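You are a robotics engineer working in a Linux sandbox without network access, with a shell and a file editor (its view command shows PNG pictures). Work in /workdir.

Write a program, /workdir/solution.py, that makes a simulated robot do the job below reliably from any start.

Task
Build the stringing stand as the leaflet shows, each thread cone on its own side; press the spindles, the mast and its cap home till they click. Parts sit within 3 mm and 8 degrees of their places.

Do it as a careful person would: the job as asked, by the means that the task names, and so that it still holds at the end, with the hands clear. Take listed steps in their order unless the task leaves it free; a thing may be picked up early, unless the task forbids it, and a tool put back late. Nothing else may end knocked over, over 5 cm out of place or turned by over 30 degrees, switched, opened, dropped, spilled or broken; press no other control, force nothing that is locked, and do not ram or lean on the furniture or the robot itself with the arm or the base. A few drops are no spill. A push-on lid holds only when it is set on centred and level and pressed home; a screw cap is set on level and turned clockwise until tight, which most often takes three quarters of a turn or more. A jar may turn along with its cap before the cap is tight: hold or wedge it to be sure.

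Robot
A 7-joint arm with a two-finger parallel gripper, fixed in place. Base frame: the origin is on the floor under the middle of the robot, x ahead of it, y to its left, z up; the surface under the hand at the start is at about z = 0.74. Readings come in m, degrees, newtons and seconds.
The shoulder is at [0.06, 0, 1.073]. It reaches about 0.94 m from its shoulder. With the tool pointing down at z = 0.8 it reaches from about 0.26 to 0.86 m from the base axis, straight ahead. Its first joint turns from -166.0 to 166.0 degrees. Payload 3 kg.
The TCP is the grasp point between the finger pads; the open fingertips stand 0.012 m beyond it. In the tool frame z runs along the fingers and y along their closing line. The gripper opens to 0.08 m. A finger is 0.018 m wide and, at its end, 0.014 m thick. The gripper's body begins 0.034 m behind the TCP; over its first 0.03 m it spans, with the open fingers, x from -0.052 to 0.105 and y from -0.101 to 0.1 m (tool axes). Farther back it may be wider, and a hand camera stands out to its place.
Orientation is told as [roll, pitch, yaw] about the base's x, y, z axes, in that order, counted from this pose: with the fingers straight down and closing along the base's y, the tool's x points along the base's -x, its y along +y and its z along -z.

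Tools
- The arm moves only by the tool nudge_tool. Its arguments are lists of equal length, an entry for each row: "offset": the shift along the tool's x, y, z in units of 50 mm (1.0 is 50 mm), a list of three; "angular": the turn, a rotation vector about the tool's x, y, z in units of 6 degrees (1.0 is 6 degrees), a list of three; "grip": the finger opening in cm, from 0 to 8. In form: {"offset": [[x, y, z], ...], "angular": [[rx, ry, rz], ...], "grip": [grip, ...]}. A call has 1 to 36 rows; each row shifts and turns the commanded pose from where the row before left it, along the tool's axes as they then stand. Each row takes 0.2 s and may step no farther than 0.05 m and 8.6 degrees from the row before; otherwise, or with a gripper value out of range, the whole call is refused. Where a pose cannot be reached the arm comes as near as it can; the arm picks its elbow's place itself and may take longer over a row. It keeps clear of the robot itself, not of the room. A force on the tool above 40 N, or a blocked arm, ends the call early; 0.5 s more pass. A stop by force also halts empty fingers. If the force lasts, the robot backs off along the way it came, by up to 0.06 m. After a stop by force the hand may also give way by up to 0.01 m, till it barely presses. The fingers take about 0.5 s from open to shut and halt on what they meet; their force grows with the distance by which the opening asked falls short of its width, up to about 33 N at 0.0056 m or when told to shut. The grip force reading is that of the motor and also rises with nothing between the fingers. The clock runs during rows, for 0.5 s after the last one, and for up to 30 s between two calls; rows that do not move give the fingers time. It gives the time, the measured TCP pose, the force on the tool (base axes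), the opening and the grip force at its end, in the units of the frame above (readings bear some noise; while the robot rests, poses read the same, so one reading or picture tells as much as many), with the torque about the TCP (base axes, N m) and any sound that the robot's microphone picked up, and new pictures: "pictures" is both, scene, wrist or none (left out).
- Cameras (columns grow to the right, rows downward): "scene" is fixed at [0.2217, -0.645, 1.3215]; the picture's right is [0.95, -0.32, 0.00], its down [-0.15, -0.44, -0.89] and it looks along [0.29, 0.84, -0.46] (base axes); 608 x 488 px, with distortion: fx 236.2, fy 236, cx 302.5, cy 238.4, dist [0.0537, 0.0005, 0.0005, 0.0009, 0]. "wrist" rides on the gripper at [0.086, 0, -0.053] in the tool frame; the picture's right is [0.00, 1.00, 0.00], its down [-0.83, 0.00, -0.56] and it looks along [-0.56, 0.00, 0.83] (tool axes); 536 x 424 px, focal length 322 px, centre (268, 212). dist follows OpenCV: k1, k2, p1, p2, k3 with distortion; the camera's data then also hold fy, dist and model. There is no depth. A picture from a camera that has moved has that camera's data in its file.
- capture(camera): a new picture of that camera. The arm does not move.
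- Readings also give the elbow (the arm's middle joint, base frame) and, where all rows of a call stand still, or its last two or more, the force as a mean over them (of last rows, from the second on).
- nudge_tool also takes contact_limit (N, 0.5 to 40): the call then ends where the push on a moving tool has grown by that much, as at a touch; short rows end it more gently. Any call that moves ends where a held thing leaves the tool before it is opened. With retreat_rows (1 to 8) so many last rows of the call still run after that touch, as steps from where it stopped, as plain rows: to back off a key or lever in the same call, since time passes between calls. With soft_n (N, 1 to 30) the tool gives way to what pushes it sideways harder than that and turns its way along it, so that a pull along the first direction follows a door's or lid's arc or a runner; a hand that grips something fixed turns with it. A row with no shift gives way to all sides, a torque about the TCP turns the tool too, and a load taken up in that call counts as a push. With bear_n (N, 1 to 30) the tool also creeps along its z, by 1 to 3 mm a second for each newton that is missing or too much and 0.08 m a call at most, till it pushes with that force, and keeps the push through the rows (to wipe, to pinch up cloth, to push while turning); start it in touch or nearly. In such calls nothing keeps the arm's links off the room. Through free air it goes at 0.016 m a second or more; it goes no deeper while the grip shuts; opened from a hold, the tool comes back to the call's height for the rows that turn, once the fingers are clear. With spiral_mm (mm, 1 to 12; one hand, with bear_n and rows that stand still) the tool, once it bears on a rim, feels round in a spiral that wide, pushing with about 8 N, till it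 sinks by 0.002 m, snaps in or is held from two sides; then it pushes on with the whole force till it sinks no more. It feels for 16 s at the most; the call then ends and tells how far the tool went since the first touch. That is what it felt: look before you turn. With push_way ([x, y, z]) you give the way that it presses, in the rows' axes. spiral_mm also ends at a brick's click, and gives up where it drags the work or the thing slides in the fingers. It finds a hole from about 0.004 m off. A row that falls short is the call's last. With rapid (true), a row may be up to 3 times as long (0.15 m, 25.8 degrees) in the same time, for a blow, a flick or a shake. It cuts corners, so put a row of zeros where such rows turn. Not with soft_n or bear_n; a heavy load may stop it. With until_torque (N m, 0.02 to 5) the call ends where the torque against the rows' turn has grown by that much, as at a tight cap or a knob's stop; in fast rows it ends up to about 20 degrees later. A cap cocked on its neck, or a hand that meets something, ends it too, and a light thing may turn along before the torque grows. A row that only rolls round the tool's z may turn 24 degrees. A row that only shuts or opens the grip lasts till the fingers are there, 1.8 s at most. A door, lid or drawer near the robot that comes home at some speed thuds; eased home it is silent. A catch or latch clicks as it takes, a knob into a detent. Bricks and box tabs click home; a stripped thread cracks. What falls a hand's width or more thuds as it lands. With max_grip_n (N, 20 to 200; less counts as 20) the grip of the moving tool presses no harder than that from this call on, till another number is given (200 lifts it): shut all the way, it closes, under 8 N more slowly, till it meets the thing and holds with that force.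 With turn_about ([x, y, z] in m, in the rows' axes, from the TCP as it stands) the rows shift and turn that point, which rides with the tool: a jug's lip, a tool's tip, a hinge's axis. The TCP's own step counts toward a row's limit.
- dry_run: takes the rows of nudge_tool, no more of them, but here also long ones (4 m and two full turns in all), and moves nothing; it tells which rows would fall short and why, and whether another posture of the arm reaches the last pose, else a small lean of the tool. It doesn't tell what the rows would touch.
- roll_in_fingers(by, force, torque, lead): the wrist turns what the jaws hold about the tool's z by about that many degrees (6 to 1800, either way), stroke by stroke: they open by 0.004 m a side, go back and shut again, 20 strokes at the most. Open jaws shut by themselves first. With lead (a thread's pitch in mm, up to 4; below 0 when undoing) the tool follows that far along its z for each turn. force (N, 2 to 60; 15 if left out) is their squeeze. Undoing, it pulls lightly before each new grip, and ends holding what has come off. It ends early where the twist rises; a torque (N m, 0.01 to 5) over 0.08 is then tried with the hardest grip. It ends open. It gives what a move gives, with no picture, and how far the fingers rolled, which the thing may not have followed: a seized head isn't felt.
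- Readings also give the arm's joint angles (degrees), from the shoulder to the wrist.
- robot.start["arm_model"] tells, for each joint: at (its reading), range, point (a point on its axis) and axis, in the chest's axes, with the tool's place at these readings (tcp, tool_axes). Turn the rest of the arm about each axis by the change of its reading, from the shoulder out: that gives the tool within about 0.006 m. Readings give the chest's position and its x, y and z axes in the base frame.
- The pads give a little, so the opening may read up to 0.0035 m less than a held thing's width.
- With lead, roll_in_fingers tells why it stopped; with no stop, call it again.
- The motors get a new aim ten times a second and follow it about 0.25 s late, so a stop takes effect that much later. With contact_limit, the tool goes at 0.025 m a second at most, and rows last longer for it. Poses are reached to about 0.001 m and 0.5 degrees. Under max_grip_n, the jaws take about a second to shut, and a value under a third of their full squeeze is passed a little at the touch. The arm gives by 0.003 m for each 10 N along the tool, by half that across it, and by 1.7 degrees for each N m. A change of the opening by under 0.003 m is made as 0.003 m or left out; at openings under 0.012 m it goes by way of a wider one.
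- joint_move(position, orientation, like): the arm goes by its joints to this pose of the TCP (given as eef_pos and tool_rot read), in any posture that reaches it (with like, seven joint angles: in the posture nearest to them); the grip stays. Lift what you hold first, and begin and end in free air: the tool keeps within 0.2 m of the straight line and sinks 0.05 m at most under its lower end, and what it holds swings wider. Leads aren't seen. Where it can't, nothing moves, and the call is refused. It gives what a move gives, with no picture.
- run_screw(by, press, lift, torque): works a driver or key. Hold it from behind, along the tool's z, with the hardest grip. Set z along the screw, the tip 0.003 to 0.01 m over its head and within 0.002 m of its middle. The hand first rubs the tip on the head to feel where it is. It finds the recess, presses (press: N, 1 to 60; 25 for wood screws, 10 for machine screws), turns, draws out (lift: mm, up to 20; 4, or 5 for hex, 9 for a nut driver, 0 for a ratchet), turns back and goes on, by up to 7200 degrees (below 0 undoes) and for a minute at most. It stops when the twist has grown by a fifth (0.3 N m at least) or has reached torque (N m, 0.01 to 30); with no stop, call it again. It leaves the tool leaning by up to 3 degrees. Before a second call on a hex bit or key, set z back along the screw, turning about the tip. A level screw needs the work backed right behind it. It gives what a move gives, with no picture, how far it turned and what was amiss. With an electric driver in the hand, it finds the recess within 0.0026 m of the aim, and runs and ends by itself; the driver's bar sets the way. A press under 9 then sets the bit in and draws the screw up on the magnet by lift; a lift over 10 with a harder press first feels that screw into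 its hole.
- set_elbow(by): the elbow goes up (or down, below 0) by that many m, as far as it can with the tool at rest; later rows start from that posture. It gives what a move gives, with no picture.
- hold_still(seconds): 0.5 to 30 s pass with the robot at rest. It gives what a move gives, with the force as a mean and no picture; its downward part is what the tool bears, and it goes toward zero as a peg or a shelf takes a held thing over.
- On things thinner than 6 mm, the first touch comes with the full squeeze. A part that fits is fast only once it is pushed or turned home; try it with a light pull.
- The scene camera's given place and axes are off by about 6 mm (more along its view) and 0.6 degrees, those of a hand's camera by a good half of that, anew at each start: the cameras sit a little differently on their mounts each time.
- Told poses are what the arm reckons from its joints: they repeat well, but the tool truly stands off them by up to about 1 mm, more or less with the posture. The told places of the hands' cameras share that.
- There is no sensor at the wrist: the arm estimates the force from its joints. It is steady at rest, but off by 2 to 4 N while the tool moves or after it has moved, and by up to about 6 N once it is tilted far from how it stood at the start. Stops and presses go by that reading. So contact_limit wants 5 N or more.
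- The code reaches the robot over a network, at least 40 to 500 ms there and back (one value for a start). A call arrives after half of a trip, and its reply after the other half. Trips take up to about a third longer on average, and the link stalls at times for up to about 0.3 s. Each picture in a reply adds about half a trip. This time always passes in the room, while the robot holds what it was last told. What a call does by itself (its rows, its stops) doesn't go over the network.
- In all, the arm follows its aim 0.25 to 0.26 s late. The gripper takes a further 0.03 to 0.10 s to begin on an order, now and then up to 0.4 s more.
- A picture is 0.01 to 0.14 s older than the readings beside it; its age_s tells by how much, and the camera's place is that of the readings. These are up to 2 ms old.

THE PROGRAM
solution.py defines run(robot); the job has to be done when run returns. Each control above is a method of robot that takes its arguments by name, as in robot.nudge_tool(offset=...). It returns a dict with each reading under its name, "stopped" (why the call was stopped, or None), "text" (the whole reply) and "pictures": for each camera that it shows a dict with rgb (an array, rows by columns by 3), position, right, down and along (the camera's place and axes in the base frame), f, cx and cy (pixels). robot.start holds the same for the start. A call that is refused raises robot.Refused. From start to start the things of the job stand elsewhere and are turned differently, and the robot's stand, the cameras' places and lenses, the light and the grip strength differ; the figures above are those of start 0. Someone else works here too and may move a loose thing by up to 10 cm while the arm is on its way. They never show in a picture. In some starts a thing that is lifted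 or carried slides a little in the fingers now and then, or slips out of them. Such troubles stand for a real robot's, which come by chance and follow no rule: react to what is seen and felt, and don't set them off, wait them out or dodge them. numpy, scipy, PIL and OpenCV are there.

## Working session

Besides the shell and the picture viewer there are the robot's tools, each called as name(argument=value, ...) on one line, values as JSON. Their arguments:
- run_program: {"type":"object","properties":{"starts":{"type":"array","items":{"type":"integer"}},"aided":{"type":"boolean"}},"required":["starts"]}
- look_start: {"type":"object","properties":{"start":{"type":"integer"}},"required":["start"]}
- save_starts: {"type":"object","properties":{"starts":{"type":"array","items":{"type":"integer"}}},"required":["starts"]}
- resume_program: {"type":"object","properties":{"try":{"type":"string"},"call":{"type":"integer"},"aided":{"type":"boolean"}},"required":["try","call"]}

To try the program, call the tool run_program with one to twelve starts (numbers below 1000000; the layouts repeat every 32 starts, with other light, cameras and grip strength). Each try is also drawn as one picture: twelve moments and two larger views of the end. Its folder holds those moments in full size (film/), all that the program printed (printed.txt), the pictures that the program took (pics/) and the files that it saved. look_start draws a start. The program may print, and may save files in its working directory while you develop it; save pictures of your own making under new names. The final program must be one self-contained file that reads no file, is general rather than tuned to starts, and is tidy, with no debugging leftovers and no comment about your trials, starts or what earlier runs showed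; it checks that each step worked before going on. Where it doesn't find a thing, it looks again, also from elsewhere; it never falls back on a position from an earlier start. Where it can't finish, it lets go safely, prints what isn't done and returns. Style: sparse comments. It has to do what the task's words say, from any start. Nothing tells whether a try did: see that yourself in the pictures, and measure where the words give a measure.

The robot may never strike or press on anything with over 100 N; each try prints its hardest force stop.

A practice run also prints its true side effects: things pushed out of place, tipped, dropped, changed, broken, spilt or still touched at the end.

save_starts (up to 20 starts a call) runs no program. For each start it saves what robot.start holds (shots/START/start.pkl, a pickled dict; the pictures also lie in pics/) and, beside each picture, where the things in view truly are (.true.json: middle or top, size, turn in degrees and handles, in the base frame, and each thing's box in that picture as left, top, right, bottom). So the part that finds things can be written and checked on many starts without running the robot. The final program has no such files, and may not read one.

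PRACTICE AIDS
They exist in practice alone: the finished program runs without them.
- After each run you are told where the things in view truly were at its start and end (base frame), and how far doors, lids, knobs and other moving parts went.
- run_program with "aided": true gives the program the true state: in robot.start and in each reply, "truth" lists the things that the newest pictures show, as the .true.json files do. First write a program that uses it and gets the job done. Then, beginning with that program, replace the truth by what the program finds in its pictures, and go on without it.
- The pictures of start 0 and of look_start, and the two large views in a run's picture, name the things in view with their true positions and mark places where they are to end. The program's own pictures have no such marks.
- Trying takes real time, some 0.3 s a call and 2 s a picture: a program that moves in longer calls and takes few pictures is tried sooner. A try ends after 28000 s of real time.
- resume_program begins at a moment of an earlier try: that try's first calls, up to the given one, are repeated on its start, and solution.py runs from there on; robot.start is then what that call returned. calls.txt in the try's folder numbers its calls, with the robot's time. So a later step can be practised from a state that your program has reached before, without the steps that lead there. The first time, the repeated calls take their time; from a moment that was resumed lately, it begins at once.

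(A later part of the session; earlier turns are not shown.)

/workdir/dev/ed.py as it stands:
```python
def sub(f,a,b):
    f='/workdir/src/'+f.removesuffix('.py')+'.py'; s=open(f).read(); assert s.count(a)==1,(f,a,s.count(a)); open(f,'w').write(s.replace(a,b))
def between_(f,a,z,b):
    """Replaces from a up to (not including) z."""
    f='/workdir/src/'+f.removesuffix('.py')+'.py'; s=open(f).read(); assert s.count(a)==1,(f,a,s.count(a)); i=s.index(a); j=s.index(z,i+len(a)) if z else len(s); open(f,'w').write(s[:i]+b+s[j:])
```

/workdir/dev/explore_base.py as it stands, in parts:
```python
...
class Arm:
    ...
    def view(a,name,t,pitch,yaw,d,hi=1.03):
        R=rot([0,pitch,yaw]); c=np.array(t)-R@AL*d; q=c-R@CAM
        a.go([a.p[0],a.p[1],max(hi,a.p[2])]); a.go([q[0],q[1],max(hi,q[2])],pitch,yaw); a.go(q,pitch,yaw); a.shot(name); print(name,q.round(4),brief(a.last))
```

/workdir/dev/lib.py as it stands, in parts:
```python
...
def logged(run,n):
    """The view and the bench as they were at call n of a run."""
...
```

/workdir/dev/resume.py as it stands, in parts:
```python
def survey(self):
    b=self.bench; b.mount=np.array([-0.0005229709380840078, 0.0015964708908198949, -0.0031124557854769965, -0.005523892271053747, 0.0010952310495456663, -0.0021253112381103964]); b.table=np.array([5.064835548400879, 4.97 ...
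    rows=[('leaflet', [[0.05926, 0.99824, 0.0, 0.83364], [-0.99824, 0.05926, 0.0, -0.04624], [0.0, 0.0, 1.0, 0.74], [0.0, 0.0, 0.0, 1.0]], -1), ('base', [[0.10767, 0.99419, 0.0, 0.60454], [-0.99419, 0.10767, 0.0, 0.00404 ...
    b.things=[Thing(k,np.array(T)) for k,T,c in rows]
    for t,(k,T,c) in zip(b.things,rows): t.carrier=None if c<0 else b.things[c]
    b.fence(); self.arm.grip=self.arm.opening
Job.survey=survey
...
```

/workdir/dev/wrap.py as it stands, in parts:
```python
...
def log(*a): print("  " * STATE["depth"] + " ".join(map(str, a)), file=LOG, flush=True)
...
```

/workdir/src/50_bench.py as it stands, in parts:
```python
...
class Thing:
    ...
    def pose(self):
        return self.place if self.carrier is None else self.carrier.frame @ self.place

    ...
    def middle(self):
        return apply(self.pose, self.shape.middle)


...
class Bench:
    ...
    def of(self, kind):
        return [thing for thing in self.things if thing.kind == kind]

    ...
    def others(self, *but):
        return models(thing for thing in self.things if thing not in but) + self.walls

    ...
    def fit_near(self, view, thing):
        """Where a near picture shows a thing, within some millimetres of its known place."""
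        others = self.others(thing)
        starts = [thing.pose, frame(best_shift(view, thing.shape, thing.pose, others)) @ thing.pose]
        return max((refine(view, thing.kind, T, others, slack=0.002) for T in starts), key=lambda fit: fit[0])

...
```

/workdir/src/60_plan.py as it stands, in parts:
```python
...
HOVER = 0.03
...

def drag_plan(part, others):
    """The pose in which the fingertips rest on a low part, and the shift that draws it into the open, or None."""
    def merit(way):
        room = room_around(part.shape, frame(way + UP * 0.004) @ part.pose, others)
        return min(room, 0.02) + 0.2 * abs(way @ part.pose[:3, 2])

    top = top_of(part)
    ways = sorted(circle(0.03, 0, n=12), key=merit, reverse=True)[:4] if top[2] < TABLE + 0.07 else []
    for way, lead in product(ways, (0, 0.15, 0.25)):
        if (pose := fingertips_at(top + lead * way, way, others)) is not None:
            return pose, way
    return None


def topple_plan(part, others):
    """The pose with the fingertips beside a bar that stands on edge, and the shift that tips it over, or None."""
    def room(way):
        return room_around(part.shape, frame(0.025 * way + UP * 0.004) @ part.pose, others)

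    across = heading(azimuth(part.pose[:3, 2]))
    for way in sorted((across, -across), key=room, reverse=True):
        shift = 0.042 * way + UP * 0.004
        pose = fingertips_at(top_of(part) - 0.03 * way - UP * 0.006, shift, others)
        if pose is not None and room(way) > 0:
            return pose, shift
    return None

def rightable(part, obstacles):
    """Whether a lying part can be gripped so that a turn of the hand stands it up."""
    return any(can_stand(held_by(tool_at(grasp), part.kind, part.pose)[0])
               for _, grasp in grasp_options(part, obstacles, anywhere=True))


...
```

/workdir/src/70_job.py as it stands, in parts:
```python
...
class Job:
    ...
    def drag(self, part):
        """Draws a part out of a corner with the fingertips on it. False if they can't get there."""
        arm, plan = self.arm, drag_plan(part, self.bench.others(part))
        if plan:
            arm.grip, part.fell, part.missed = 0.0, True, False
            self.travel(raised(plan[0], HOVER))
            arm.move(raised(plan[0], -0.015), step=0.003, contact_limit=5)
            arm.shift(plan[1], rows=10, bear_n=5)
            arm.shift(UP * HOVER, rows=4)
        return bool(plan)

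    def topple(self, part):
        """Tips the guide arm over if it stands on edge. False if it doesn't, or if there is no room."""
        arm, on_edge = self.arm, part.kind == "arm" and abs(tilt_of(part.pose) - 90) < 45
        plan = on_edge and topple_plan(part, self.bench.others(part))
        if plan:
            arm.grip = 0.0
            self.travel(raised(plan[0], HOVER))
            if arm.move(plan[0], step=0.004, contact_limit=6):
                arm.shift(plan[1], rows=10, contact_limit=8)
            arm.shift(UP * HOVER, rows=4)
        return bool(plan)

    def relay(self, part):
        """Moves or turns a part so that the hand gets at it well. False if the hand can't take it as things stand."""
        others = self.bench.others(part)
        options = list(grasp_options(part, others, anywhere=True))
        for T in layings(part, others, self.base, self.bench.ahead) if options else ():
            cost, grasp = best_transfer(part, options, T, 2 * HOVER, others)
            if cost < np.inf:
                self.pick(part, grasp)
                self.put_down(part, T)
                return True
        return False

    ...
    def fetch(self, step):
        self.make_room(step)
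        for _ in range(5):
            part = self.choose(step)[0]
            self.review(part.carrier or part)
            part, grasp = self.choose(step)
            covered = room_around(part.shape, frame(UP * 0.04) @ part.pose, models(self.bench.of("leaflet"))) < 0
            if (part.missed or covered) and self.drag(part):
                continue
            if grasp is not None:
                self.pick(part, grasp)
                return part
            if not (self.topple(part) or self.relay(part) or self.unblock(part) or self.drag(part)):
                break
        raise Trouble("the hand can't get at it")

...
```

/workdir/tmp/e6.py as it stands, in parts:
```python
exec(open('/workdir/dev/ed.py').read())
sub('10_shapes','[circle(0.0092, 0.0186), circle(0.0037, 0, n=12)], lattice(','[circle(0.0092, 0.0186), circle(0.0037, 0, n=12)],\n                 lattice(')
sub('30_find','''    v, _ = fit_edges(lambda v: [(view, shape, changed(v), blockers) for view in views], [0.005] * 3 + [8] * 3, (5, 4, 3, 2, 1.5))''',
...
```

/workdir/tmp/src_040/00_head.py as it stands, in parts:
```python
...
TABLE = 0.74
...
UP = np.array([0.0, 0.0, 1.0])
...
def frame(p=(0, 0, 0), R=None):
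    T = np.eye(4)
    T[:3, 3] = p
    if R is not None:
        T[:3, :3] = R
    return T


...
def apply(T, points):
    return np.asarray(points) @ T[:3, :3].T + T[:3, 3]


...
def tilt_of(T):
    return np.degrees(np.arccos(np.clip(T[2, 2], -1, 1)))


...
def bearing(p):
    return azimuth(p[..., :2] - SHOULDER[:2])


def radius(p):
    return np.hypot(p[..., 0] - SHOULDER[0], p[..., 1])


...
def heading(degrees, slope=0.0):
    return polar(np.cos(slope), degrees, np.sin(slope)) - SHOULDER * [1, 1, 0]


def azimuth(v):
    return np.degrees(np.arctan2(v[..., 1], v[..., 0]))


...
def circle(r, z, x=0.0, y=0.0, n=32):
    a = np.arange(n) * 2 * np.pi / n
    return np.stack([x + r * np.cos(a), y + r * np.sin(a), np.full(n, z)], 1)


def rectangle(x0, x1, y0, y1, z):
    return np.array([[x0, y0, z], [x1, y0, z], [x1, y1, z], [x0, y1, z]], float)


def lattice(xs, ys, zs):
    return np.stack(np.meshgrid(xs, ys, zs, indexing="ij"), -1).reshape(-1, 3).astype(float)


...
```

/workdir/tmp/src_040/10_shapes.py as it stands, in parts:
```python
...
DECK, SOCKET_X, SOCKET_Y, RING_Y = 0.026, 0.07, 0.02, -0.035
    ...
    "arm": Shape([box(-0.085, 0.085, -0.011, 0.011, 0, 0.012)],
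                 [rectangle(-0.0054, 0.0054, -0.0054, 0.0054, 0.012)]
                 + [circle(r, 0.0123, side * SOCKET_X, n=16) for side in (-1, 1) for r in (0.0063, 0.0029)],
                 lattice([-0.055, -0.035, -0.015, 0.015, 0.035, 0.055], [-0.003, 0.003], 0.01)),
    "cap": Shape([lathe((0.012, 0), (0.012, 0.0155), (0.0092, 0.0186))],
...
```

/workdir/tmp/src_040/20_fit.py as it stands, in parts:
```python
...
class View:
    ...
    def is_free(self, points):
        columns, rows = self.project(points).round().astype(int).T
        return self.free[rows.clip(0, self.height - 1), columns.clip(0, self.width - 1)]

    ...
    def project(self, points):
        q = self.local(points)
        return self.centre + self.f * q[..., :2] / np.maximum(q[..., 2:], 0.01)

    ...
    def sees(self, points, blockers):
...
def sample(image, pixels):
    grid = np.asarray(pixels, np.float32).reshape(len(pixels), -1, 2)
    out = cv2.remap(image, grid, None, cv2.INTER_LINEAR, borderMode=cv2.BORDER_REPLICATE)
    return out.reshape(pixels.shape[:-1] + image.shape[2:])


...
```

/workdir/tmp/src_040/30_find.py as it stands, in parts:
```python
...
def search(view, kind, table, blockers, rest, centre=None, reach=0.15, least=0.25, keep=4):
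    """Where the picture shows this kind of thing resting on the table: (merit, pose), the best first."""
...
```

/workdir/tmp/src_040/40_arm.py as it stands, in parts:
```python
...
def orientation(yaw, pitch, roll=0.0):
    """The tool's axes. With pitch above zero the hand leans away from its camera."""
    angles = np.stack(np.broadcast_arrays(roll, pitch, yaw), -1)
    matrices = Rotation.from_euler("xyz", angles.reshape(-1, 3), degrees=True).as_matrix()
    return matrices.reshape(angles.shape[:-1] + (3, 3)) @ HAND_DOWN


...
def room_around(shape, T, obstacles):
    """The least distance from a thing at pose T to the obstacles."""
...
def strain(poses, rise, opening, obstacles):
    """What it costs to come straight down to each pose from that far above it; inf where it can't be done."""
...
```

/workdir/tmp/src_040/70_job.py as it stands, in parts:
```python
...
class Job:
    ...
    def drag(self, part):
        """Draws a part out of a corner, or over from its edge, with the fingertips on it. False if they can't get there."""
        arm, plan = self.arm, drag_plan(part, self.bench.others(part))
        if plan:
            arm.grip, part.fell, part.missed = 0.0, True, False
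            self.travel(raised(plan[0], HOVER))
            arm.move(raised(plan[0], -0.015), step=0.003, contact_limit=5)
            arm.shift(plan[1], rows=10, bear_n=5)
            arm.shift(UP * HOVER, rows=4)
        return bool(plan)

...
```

```bash
cd /workdir && grep "topple\|drag \|tell_ends\|Trouble" runs/043_start164/log.txt | cut -c1-130 | sed 's/^ *//' | sed 's/(view[^)]*)//g' | head -50; n=$(grep -n "> topple" runs/043_start164/log.txt | head -1 | cut -d: -f1); sed -n "$n,$((n+10))p" runs/043_start164/log.txt | cut -c1-190
```

```text
!! Trouble take_hold it is not where it was
!! Trouble take_hold it is not where it was
tell_ends   arm[0.4747 -0.0128 0.7513 y111.0 t93.8] -> True s0.16
> topple arm[0.4752 -0.0122 0.7517 y111.1 t89.7]
tell_ends   arm[0.4589 -0.0185 0.7508 y-78.2 t89.8] -> True s0.16
> topple arm[0.4468 -0.0203 0.7505 y101.8 t89.0]
tell_ends   arm[0.4186 -0.0271 0.7512 y103.0 t102.4] -> True s0.24
> topple arm[0.4326 -0.0234 0.7513 y-77.0 t91.0]
tell_ends   arm[0.4023 -0.0302 0.7486 y-84.0 t88.9] -> True s0.23
> topple arm[0.3904 -0.0309 0.7503 y96.0 t89.2]
tell_ends   arm[0.3696 -0.0332 0.7506 y-88.4 t87.9] -> True s0.24
> topple arm[0.3699 -0.0325 0.7514 y-88.4 t90.8]
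!! Trouble fetch the hand can't get at it
tell_ends   arm[0.3453 -0.0342 0.7503 y-91.6 t89.0] -> True s0.51
> topple arm[0.3457 -0.0336 0.7516 y-91.6 t90.8]
tell_ends   arm[0.3204 -0.0341 0.7514 y-93.7 t89.1] -> True s0.20
> topple arm[0.3201 -0.0339 0.7507 y-93.7 t91.0]
tell_ends   arm[0.2922 -0.0329 0.7536 y-90.1 t104.2] -> True s0.22
> topple arm[0.2937 -0.0327 0.7533 y-89.6 t94.0]
tell_ends   arm[0.2917 -0.0328 0.7539 y-89.5 t95.5] -> False s0.23
tell_ends   arm[0.2913 -0.0325 0.7525 y-89.3 t91.0] -> False s0.18
tell_ends   arm[0.2876 -0.0324 0.7502 y-94.1 t97.3] -> False s0.27
tell_ends   arm[0.2867 -0.0331 0.7447 y-87.1 t100.3] -> False s0.22
tell_ends   arm[0.2801 0.1301 0.7336 y-89.2 t95.0] -> True s0.20
> topple arm[0.2800 0.1282 0.7317 y-89.9 t102.4]
tell_ends   arm[0.2814 0.1317 0.7343 y-88.8 t104.7] -> False s0.19
tell_ends   arm[0.2806 0.1281 0.7341 y-89.7 t100.2] -> False s0.20
tell_ends   arm[0.2809 0.1287 0.7336 y-89.9 t101.6] -> True s0.20
> topple arm[0.2800 0.1292 0.7318 y-89.9 t103.9]
!! Trouble fetch the hand can't get at it
tell_ends   arm[0.2803 0.1287 0.7326 y-89.8 t103.8] -> False s0.18
tell_ends   arm[0.2804 0.1325 0.7328 y-90.1 t99.3] -> False s0.19
tell_ends   arm[0.2805 0.1280 0.7332 y-90.3 t104.8] -> False s0.19
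tell_ends   arm[0.2795 0.1289 0.7318 y-89.8 t103.8] -> False s0.24
tell_ends   arm[0.2798 0.1291 0.7319 y-89.8 t104.4] -> False s0.14
!! Trouble review the arm is not to be seen
      > topple arm[0.4752 -0.0122 0.7517 y111.1 t89.7]
        > travel (0.5088 0.0008 0.7989 y0.1 p0.0)
          #36 t627.3 x14 [0.5092, 0.0008, 0.849] [-0.1, 0.2, 0.2] F[1.1, 2.1, -1.0] w0.0 j3=-48.8 j5=23.7 
          #37 t630.5 x12 [0.5094, 0.0004, 0.7985] [0.1, -0.2, 0.2] F[-0.6, -0.9, -1.3] w0.0 j3=-35.5 j5=38.2 
        #38 t633.0 x9 [0.5081, -0.0, 0.7688] [0.1, -0.2, -0.3] F[0.0, 1.0, -1.9] w0.0 j3=-28.9 j5=44.6 
        #39 t635.9 x10 [0.4692, -0.0151, 0.773] [0.1, -0.2, -0.3] F[-0.3, 2.1, -0.8] w0.0 j3=-28.1 j5=46.2 
        #40 t637.4 x4 [0.4689, -0.0146, 0.8028] [0.1, -0.2, -0.3] F[-0.4, 1.1, -3.3] w0.0 j3=-38.5 j5=38.1 
      < True
      choose guide arm -> (arm[0.4752 -0.0122 0.7517 y111.1 t89.7] None) s0.16
      > review arm[0.4752 -0.0122 0.7517 y111.1 t89.7]
        > retrace arm[0.4752 -0.0122 0.7517 y111.1 t89.7]
```

```bash
cd /workdir && cp tmp/src_040/60_plan.py src/60_plan.py && python3 - <<'E'
exec(open('dev/ed.py').read())
between_('60_plan','def drag_plan(part, others):','def rightable(','''def drag_plan(part, others):
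    """The pose in which the shut fingertips rest on a low part, and the shift that draws it into the open, or None."""
    def merit(way):
        room = room_around(part.shape, frame(way + UP * 0.004) @ part.pose, others)
        return min(room, 0.02) + 0.2 * abs(way @ part.pose[:3, 2]) + min(radius(top + way) - 0.42, 0)

    top = np.array([*part.middle[:2], apply(part.pose, part.shape.points)[:, 2].max()])
    ways, leads = circle(0.03, 0, n=12), (0, 0.15, 0.25)
    yaws, pitches = bearing(top) + np.arange(-105, 200, 15), (0, 15, -15, 28, -28)
    if part.kind == "arm" and tilt_of(part.pose) > 45:
        # A bar on edge slides under flat fingertips, but their edge, set a little ahead, draws it over.
        yaws, pitches = azimuth(part.pose[:3, 2]) + np.arange(-360, 361, 180), (20, -20, 28, -28)
        ways, leads = 0.018 * heading(yaws[:2]), (0.12,)
    yaws, pitches, _ = lattice(yaws, pitches, 0).T
    R = orientation(yaws, pitches)
    lowest = 0.012 * R[:, :, 2] - 0.009 * R[:, :, 0] * np.sign(pitches)[:, None]
    for way, lead in product(sorted(ways, key=merit, reverse=True)[:4], leads) if top[2] < TABLE + 0.07 else ():
        poses = np.column_stack([top + lead * way - lowest, yaws, pitches])
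        costs = sum(strain(poses + [*way * share, 0, 0], HOVER, 0, others) for share in (0, 1)) + (pitches / 10) ** 2
        if costs.min() < np.inf:
            return poses[costs.argmin()], way
    return None


''')
sub('70_job','''        """Draws a part out of a corner with the fingertips on it. False if they can't get there."""''','''        """Draws a part out of a corner, or over from its edge, with the fingertips on it. False if they can't get there."""''')
between_('70_job','    def topple(self, part):','    def relay(self, part):','')
sub('70_job','self.topple(part) or ','')
E
sed -i 's/    b.fence(); self.arm.grip=self.arm.opening/    b.fence(); self.arm.grip=self.arm.opening; b.of("arm")[0].fell=True/' dev/resume.py; echo "ATTEMPTS=1" >> dev/resume.py; sh mk.sh dev/wrap.py dev/resume.py; diff tmp/src_040/70_job.py src/70_job.py
```

```text
128c128,130
<         poses = [] if thing.fell else lookouts(thing.middle) + sweep(bench.ahead)
---
>         # A part that keeps eluding the hand may have been knocked over.
>         upset = thing.fell or thing.tries > 1 and thing.kind in RESTS
>         poses = [] if upset else lookouts(thing.middle) + sweep(bench.ahead)
158c160
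<         part.missed = part.fell
---
>         part.missed, part.tries = part.fell, part.tries + 1
179c181,182
<         part.carrier, part.fell, part.missed, arm.least_opening = arm, False, False, arm.opening - 0.004
---
>         part.carrier, part.fell, part.missed, part.tries = arm, False, False, 0
>         arm.least_opening = arm.opening - 0.004
```

resume_program(try="040_start164", call=226)

```text
start 164: the program ran to its end; ended at 765 s after 108 calls; force stops 0; side effects: none; picture: runs/044_start164/film.png
truly, at the start (base frame, m): stringing stand base middle [0.605, 0.004, 0.753], turned -85.0 degrees; cone seat middle [0.517, 0.175, 0.751], turned -15.0 degrees; lime thread cone middle [0.701, 0.188, 0.798], turned 26.0 degrees; cone seat middle [0.769, 0.437, 0.751], turned -54.0 degrees; violet thread cone middle [0.484, 0.32, 0.798], turned 99.0 degrees; thread guide arm middle [0.476, -0.014, 0.746], turned 107.0 degrees; small bead cup middle [0.534, 0.438, 0.753], turned 44.0 degrees; cone spindle middle [0.581, -0.222, 0.803], turned -107.0 degrees; cone spindle middle [0.565, -0.275, 0.803], turned -107.0 degrees; square mast middle [0.548, -0.327, 0.85], turned -107.0 degrees; mast cap middle [0.679, -0.272, 0.75], turned -156.0 degrees; spindle block middle [0.565, -0.275, 0.754], turned -107.0 degrees
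truly, at the end (base frame, m): stringing stand base middle [0.605, 0.004, 0.753], turned -85.0 degrees; cone seat middle [0.618, 0.076, 0.777], turned -64.0 degrees; lime thread cone middle [0.617, 0.075, 0.835], turned 14.0 degrees; cone seat middle [0.632, -0.064, 0.777], turned 97.0 degrees; violet thread cone middle [0.633, -0.064, 0.835], turned 25.0 degrees; thread guide arm middle [0.625, 0.005, 0.932], turned -85.0 degrees; small bead cup middle [0.57, 0.0, 0.761], turned -65.0 degrees; square mast middle [0.625, 0.006, 0.849], turned -85.0 degrees; mast cap middle [0.625, 0.006, 0.948], turned -60.0 degrees
The stand is built.
108 calls 27 pics 170s cpu 54s
```

```bash
cd /workdir && grep "drag \|choose guide\|Trouble" runs/044_start164/log.txt | cut -c1-130 | sed 's/^ *//'; n=$(grep -n "> drag" runs/044_start164/log.txt | head -1 | cut -d: -f1); sed -n "$n,$((n+7))p" runs/044_start164/log.txt | cut -c1-190; python3 - <<'E'
import cv2, numpy as np, glob
fs=sorted(glob.glob('runs/044_start164/pics/*wrist.png')); print([f[-13:-10] for f in fs])
fs=fs[-27:][3:19:2]
ims=[]
for f in fs:
    im=cv2.resize(cv2.imread(f),None,fx=.74,fy=.74); cv2.putText(im,f[-13:-10],(5,20),0,0.7,(0,0,255),2); ims.append(im)
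cv2.imwrite('tmp/a.png',np.vstack([np.hstack(ims[i:i+4]) for i in range(0,8,4)]))
E
```

```text
choose guide arm -> (arm[0.4750 -0.0151 0.7400 y107.1 t0.0] (0.4750 -0.0151 0.7560 y-72.9 p15.0)) s0.00
choose guide arm -> (arm[0.4753 -0.0122 0.7517 y111.2 t89.4] None) s0.28
> drag arm[0.4753 -0.0122 0.7517 y111.2 t89.4]
choose guide arm -> (arm[0.4753 -0.0122 0.7517 y111.2 t89.4] None) s0.28
choose guide arm -> (arm[0.4921 -0.0055 0.7406 y111.2 t0.0] (0.4921 -0.0055 0.7567 y-68.8 p15.0)) s0.40
      > drag arm[0.4753 -0.0122 0.7517 y111.2 t89.4]
        > travel (0.4788 -0.0108 0.8073 y21.2 p20.0)
          #16 t564.0 x15 [0.4787, -0.011, 0.8575] [0.1, 19.9, 20.9] F[0.3, 0.2, -1.4] w0.0 j3=-38.6 j5=1.7 
          #17 t567.2 x12 [0.4788, -0.011, 0.8071] [0.1, 19.9, 21.2] F[1.3, 0.6, -1.1] w0.0 j3=-35.8 j5=9.4 
        #18 t570.6 x17 [0.4795, -0.0113, 0.7768] [0.1, 19.8, 21.3] F[-0.3, 1.5, 1.4] w0.0 j3=-32.3 j5=13.1 stopped in row 13: the force on the tool changed by as much as was asked; the comma
        #19 t573.5 x10 [0.4962, -0.0047, 0.776] [-0.1, 20.1, 21.2] F[2.8, -0.3, 5.0] w0.0 j3=-31.3 j5=13.4 
        #20 t575.0 x4 [0.4944, -0.0043, 0.8028] [-0.1, 20.2, 21.2] F[1.1, 1.0, -2.0] w0.0 j3=-33.7 j5=10.1 
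      < True
['265', '267', '269', '272', '276', '279', '287', '289', '291', '294', '298', '301', '304', '312', '315', '323', '326', '329', '336', '339', '352', '354', '357', '364', '368', '376', '378']
```

View /workdir/tmp/a.png

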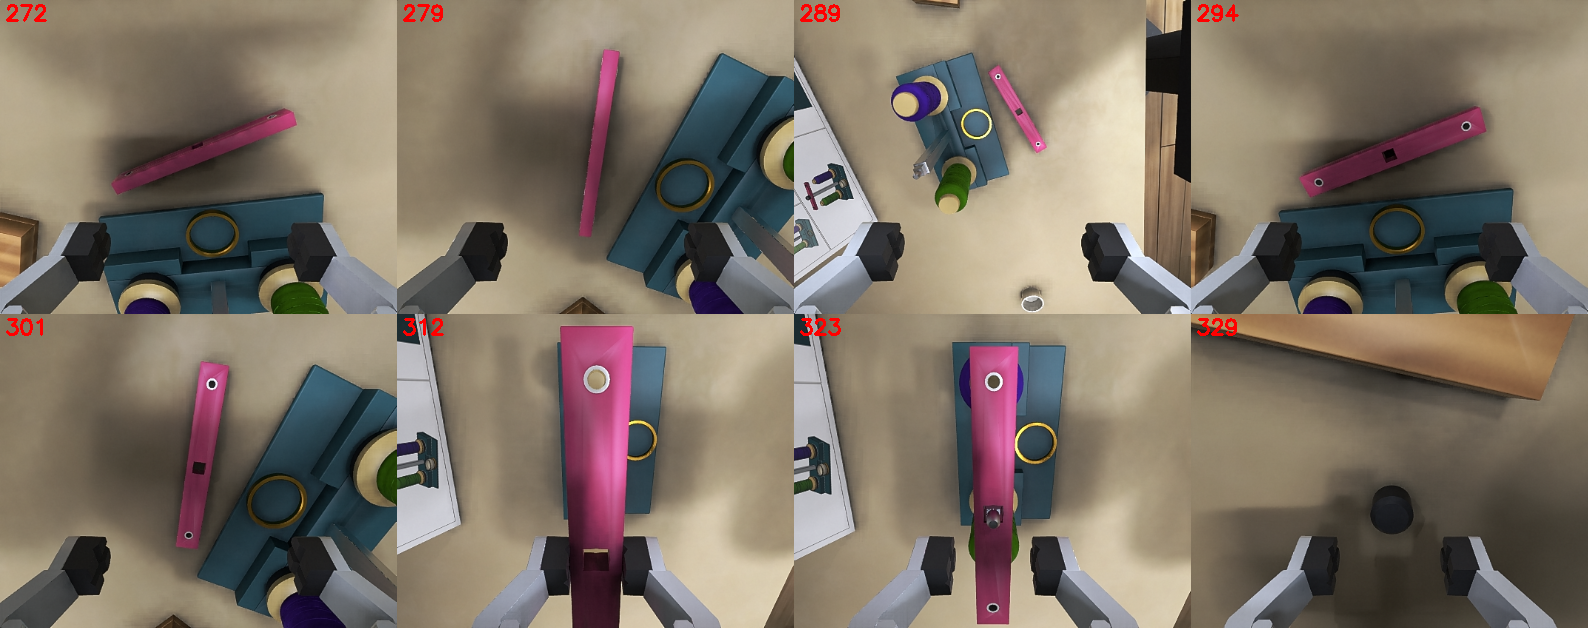

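```bash
cd /workdir && python3 - <<'E'
exec(open('dev/ed.py').read())
sub('10_shapes','''                 [rectangle(-0.0054, 0.0054, -0.0054, 0.0054, 0.012)]
                 + [circle(r, 0.0123, side * SOCKET_X, n=16) for side in (-1, 1) for r in (0.0063, 0.0029)],
''','''                 [rectangle(-0.0054, 0.0054, -0.0054, 0.0054, z) for z in (0.012, 0)]
                 + [circle(r, z, side * SOCKET_X, n=16) for side in (-1, 1)
                    for r, z in ((0.0063, 0.0123), (0.0029, 0.0123), (0.0042, 0), (0.0029, 0))],
''')
E
cat > dev/t_face.py <<'E'
exec(open('/workdir/dev/lib.py').read())
import re,os
def share(view,T,others):
    out=[]
    ticks=np.linspace(-0.008,0.008,17)
    for side in (-1,1):
        P=apply(T,lattice(side*SOCKET_X+ticks,ticks,0.012))
        if view.sees(P,others).all() and view.is_free(P).all():
            level=sample(view.level,view.project(P)); pink=level[:,0]-level[:,1]
            out.append((np.mean(pink<np.mean(np.percentile(pink,(10,90)))),np.linalg.norm(P[0]-view.eye)))
    return out
for run in sorted(glob.glob('/workdir/runs/0[2-4]*_start*')):
    if not os.path.exists(run+'/log.txt'): continue
    for l in open(run+'/log.txt'):
        m=re.search(r'tell_ends \(((?:view\d+ ?)+)\).* arm\[',l)
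        if not m: continue
        ns=[int(x) for x in re.findall(r'\d+',m.group(1))]
        later=sorted(n for n in (int(re.findall(r'v(\d+)',os.path.basename(f))[0]) for f in glob.glob(run+'/v*.pkl')) if n>ns[-1])
        if not later: continue
        try: _,b=logged(run,later[0])
        except Exception as e: continue
        a=b.of('arm')[0]
        if a.carrier is not None or tilt_of(a.pose)>45: continue
        print(run[14:],ns,'t%.0f'%tilt_of(a.pose),[('%.2f@%.2f'%s) for n in ns for s in share(logged(run,n)[0],a.pose,b.others(a))])
print('upright, from the lookout:')
r=[]
for run in sorted(glob.glob('/workdir/runs/039_start*')+glob.glob('/workdir/runs/030_start*')):
    m=re.search(r'fit_near view(\d+) arm',open(run+'/log.txt').read()); n=int(m.group(1))
    v,b=logged(run,n); a=b.of('arm')[0]; T=b.fit_near(v,a)[1]
    v2,b2=logged(run,n-3) if os.path.exists(f'{run}/v{n-3}.pkl') else (None,None)
    r.append(run[24:]+':'+' '.join('%.2f@%.2f'%s for s in share(v,T,b.others(a))+(share(v2,a.pose,b.others(a)) if v2 else [])))
print(*r,sep='\n')
E
OMP_NUM_THREADS=1 python3 dev/t_face.py; python3 - <<'E'
import cv2
im=cv2.imread('/workdir/runs/039_start155/pics/015_wrist.png'); a=cv2.resize(im[100:330,0:150],None,fx=3,fy=3,interpolation=cv2.INTER_CUBIC)
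cv2.imwrite('/workdir/tmp/a.png',(255*(a/255.)**.6).astype('uint8'))
E
```

```text
024_start75 [313, 316, 319] t1 ['0.46@0.24', '0.45@0.20', '0.47@0.21', '0.46@0.23', '0.48@0.25', '0.44@0.20']
024_start77 [237, 240, 243] t1 ['0.48@0.24', '0.47@0.21', '0.48@0.20', '0.47@0.23', '0.48@0.24', '0.46@0.19']
024_start83 [205, 208, 211] t6 ['0.46@0.23', '0.46@0.23', '0.47@0.20', '0.49@0.24', '0.48@0.25', '0.47@0.21']
024_start83 [234, 237, 240] t1 ['0.47@0.21', '0.49@0.25', '0.47@0.23', '0.48@0.23', '0.48@0.22', '0.49@0.24']
025_start118 [49, 52, 55] t1 ['0.26@0.28', '0.25@0.26', '0.27@0.26', '0.26@0.28', '0.26@0.29', '0.25@0.25']
025_start80 [288, 291, 294] t1 ['0.49@0.25', '0.47@0.20', '0.50@0.24', '0.48@0.22', '0.49@0.23', '0.48@0.22']
025_start81 [321, 324, 327] t3 ['0.49@0.25', '0.49@0.20', '0.48@0.22', '0.47@0.22', '0.49@0.24', '0.48@0.20']
025_start84 [289, 292, 295] t4 ['0.23@0.24', '0.24@0.23', '0.23@0.21', '0.26@0.25', '0.24@0.26', '0.25@0.21']
025_start84 [318, 321, 324] t3 ['0.23@0.20', '0.24@0.24', '0.24@0.22', '0.24@0.22', '0.22@0.22', '0.23@0.23']
025_start85 [546] t10 ['0.24@0.24', '0.24@0.21']
025_start85 [558, 561, 564] t6 ['0.24@0.23', '0.24@0.23', '0.24@0.22', '0.26@0.24', '0.26@0.26', '0.23@0.21']
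025_start85 [578, 581, 584] t5 ['0.24@0.23', '0.24@0.23', '0.24@0.21', '0.24@0.24', '0.24@0.25', '0.24@0.21']
028_start118 [63, 66, 69] t0 ['0.46@0.19', '0.49@0.23', '0.46@0.21', '0.48@0.21', '0.46@0.21', '0.48@0.23']
028_start118 [91, 94, 97] t0 ['0.45@0.19', '0.48@0.23', '0.47@0.21', '0.47@0.22', '0.46@0.21', '0.47@0.23']
028_start118 [211, 214, 217] t0 ['0.46@0.19', '0.48@0.23', '0.47@0.21', '0.48@0.21', '0.47@0.21', '0.48@0.23']
028_start118 [239, 242, 245] t0 ['0.45@0.19', '0.48@0.23', '0.47@0.21', '0.48@0.22', '0.47@0.21', '0.48@0.23']
028_start118 [294, 297, 300] t2 ['0.46@0.19', '0.48@0.23', '0.46@0.21', '0.46@0.22', '0.48@0.21', '0.48@0.23']
028_start118 [329, 332, 335] t0 ['0.48@0.24', '0.45@0.19', '0.47@0.23', '0.48@0.21', '0.48@0.23', '0.47@0.20']
028_start118 [355, 358, 361] t0 ['0.45@0.19', '0.49@0.23', '0.47@0.21', '0.48@0.21', '0.46@0.21', '0.47@0.22']
028_start118 [403, 406, 409] t0 ['0.46@0.19', '0.48@0.23', '0.46@0.21', '0.48@0.22', '0.46@0.21', '0.48@0.23']
028_start118 [441, 444, 447] t0 ['0.45@0.19', '0.48@0.23', '0.47@0.21', '0.47@0.21', '0.46@0.21', '0.48@0.23']
028_start118 [467, 470, 473] t0 ['0.45@0.19', '0.47@0.23', '0.46@0.21', '0.47@0.22', '0.46@0.21', '0.48@0.23']
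028_start118 [505, 508, 511] t0 ['0.47@0.24', '0.45@0.19', '0.48@0.23', '0.47@0.21', '0.48@0.23', '0.47@0.20']
028_start118 [621, 624, 627] t0 ['0.49@0.24', '0.45@0.19', '0.47@0.23', '0.48@0.21', '0.47@0.23', '0.46@0.20']
028_start118 [662, 665, 668] t0 ['0.46@0.19', '0.48@0.23', '0.47@0.21', '0.47@0.21', '0.46@0.21', '0.48@0.23']
028_start118 [685, 688, 691] t2 ['0.46@0.19', '0.48@0.23', '0.46@0.21', '0.46@0.21', '0.47@0.21', '0.48@0.23']
028_start76 [369, 372, 375] t0 ['0.24@0.20', '0.24@0.23', '0.24@0.22', '0.24@0.22', '0.24@0.21', '0.24@0.23']
028_start83 [232, 235, 238] t4 ['0.47@0.23', '0.48@0.23', '0.48@0.20', '0.50@0.24', '0.48@0.25', '0.48@0.21']
028_start83 [261, 264, 267] t2 ['0.46@0.20', '0.49@0.24', '0.49@0.22', '0.50@0.23', '0.47@0.22', '0.49@0.23']
028_start85 [283, 286, 289] t3 ['0.24@0.25', '0.23@0.21', '0.23@0.23', '0.25@0.23', '0.25@0.24', '0.23@0.21']
028_start85 [306, 309, 312] t3 ['0.24@0.25', '0.23@0.21', '0.24@0.23', '0.25@0.23', '0.26@0.24', '0.23@0.21']
028_start85 [326, 329, 332] t2 ['0.26@0.25', '0.24@0.21', '0.23@0.23', '0.24@0.23', '0.25@0.25', '0.24@0.21']
028_start89 [347, 350, 353] t10 ['0.47@0.22', '0.49@0.22', '0.49@0.26', '0.49@0.29', '0.49@0.30', '0.49@0.26']
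028_start90 [349, 352, 355] t2 ['0.48@0.20', '0.51@0.24', '0.48@0.23', '0.48@0.21', '0.46@0.20', '0.51@0.24']
028_start93 [362, 365, 368] t0 ['0.49@0.23', '0.47@0.20', '0.50@0.20', '0.49@0.22', '0.49@0.23', '0.47@0.19']
030_start151 [201, 204, 207] t4 ['0.24@0.21', '0.27@0.24', '0.25@0.21', '0.29@0.23', '0.25@0.23', '0.26@0.22']
039_start1091 [215, 218, 221] t0 ['0.48@0.22', '0.48@0.23', '0.46@0.20', '0.49@0.24', '0.48@0.24', '0.53@0.21']
044_start164 [29, 32, 35] t0 ['0.24@0.24', '0.24@0.21', '0.23@0.20', '0.26@0.24', '0.24@0.25', '0.24@0.20']
upright, from the lookout:
40:0.47@0.18 0.45@0.10 0.50@0.49 0.48@0.45
41:0.46@0.19 0.44@0.12 0.49@0.49 0.48@0.47
42:0.45@0.11 0.51@0.50 0.47@0.46
43:0.47@0.11 0.52@0.49 0.50@0.46
44:0.45@0.12 0.52@0.49 0.48@0.46
45:0.47@0.12 0.52@0.50 0.50@0.46
46:0.46@0.11 0.48@0.48 0.49@0.48
47:0.44@0.12 0.46@0.17 0.50@0.48 0.49@0.47
48:0.48@0.19 0.47@0.12 0.53@0.48 0.53@0.48
49:0.47@0.19 0.46@0.12 0.49@0.49 0.47@0.46
50:0.48@0.15 0.49@0.49 0.51@0.47
51:0.46@0.11 0.51@0.45 0.52@0.46
006:0.47@0.19 0.57@0.12 0.52@0.50 0.49@0.46
039:0.46@0.11 0.51@0.49 0.48@0.46
056:0.46@0.19 0.45@0.12 0.49@0.49 0.48@0.48
060:0.45@0.20 0.46@0.12 0.49@0.48 0.48@0.47
071:0.48@0.19 0.47@0.12 0.50@0.49 0.49@0.47
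090:0.49@0.19 0.49@0.12 0.50@0.51 0.51@0.47
091:0.45@0.12 0.48@0.18 0.51@0.47 0.54@0.49
092:0.47@0.11 0.50@0.46 0.50@0.45
097:0.46@0.12 0.50@0.49 0.47@0.46
103:0.46@0.20 0.46@0.12 0.49@0.50 0.50@0.47
118:0.47@0.12 0.51@0.48 0.52@0.48
55:0.46@0.12 0.49@0.46 0.49@0.46
```

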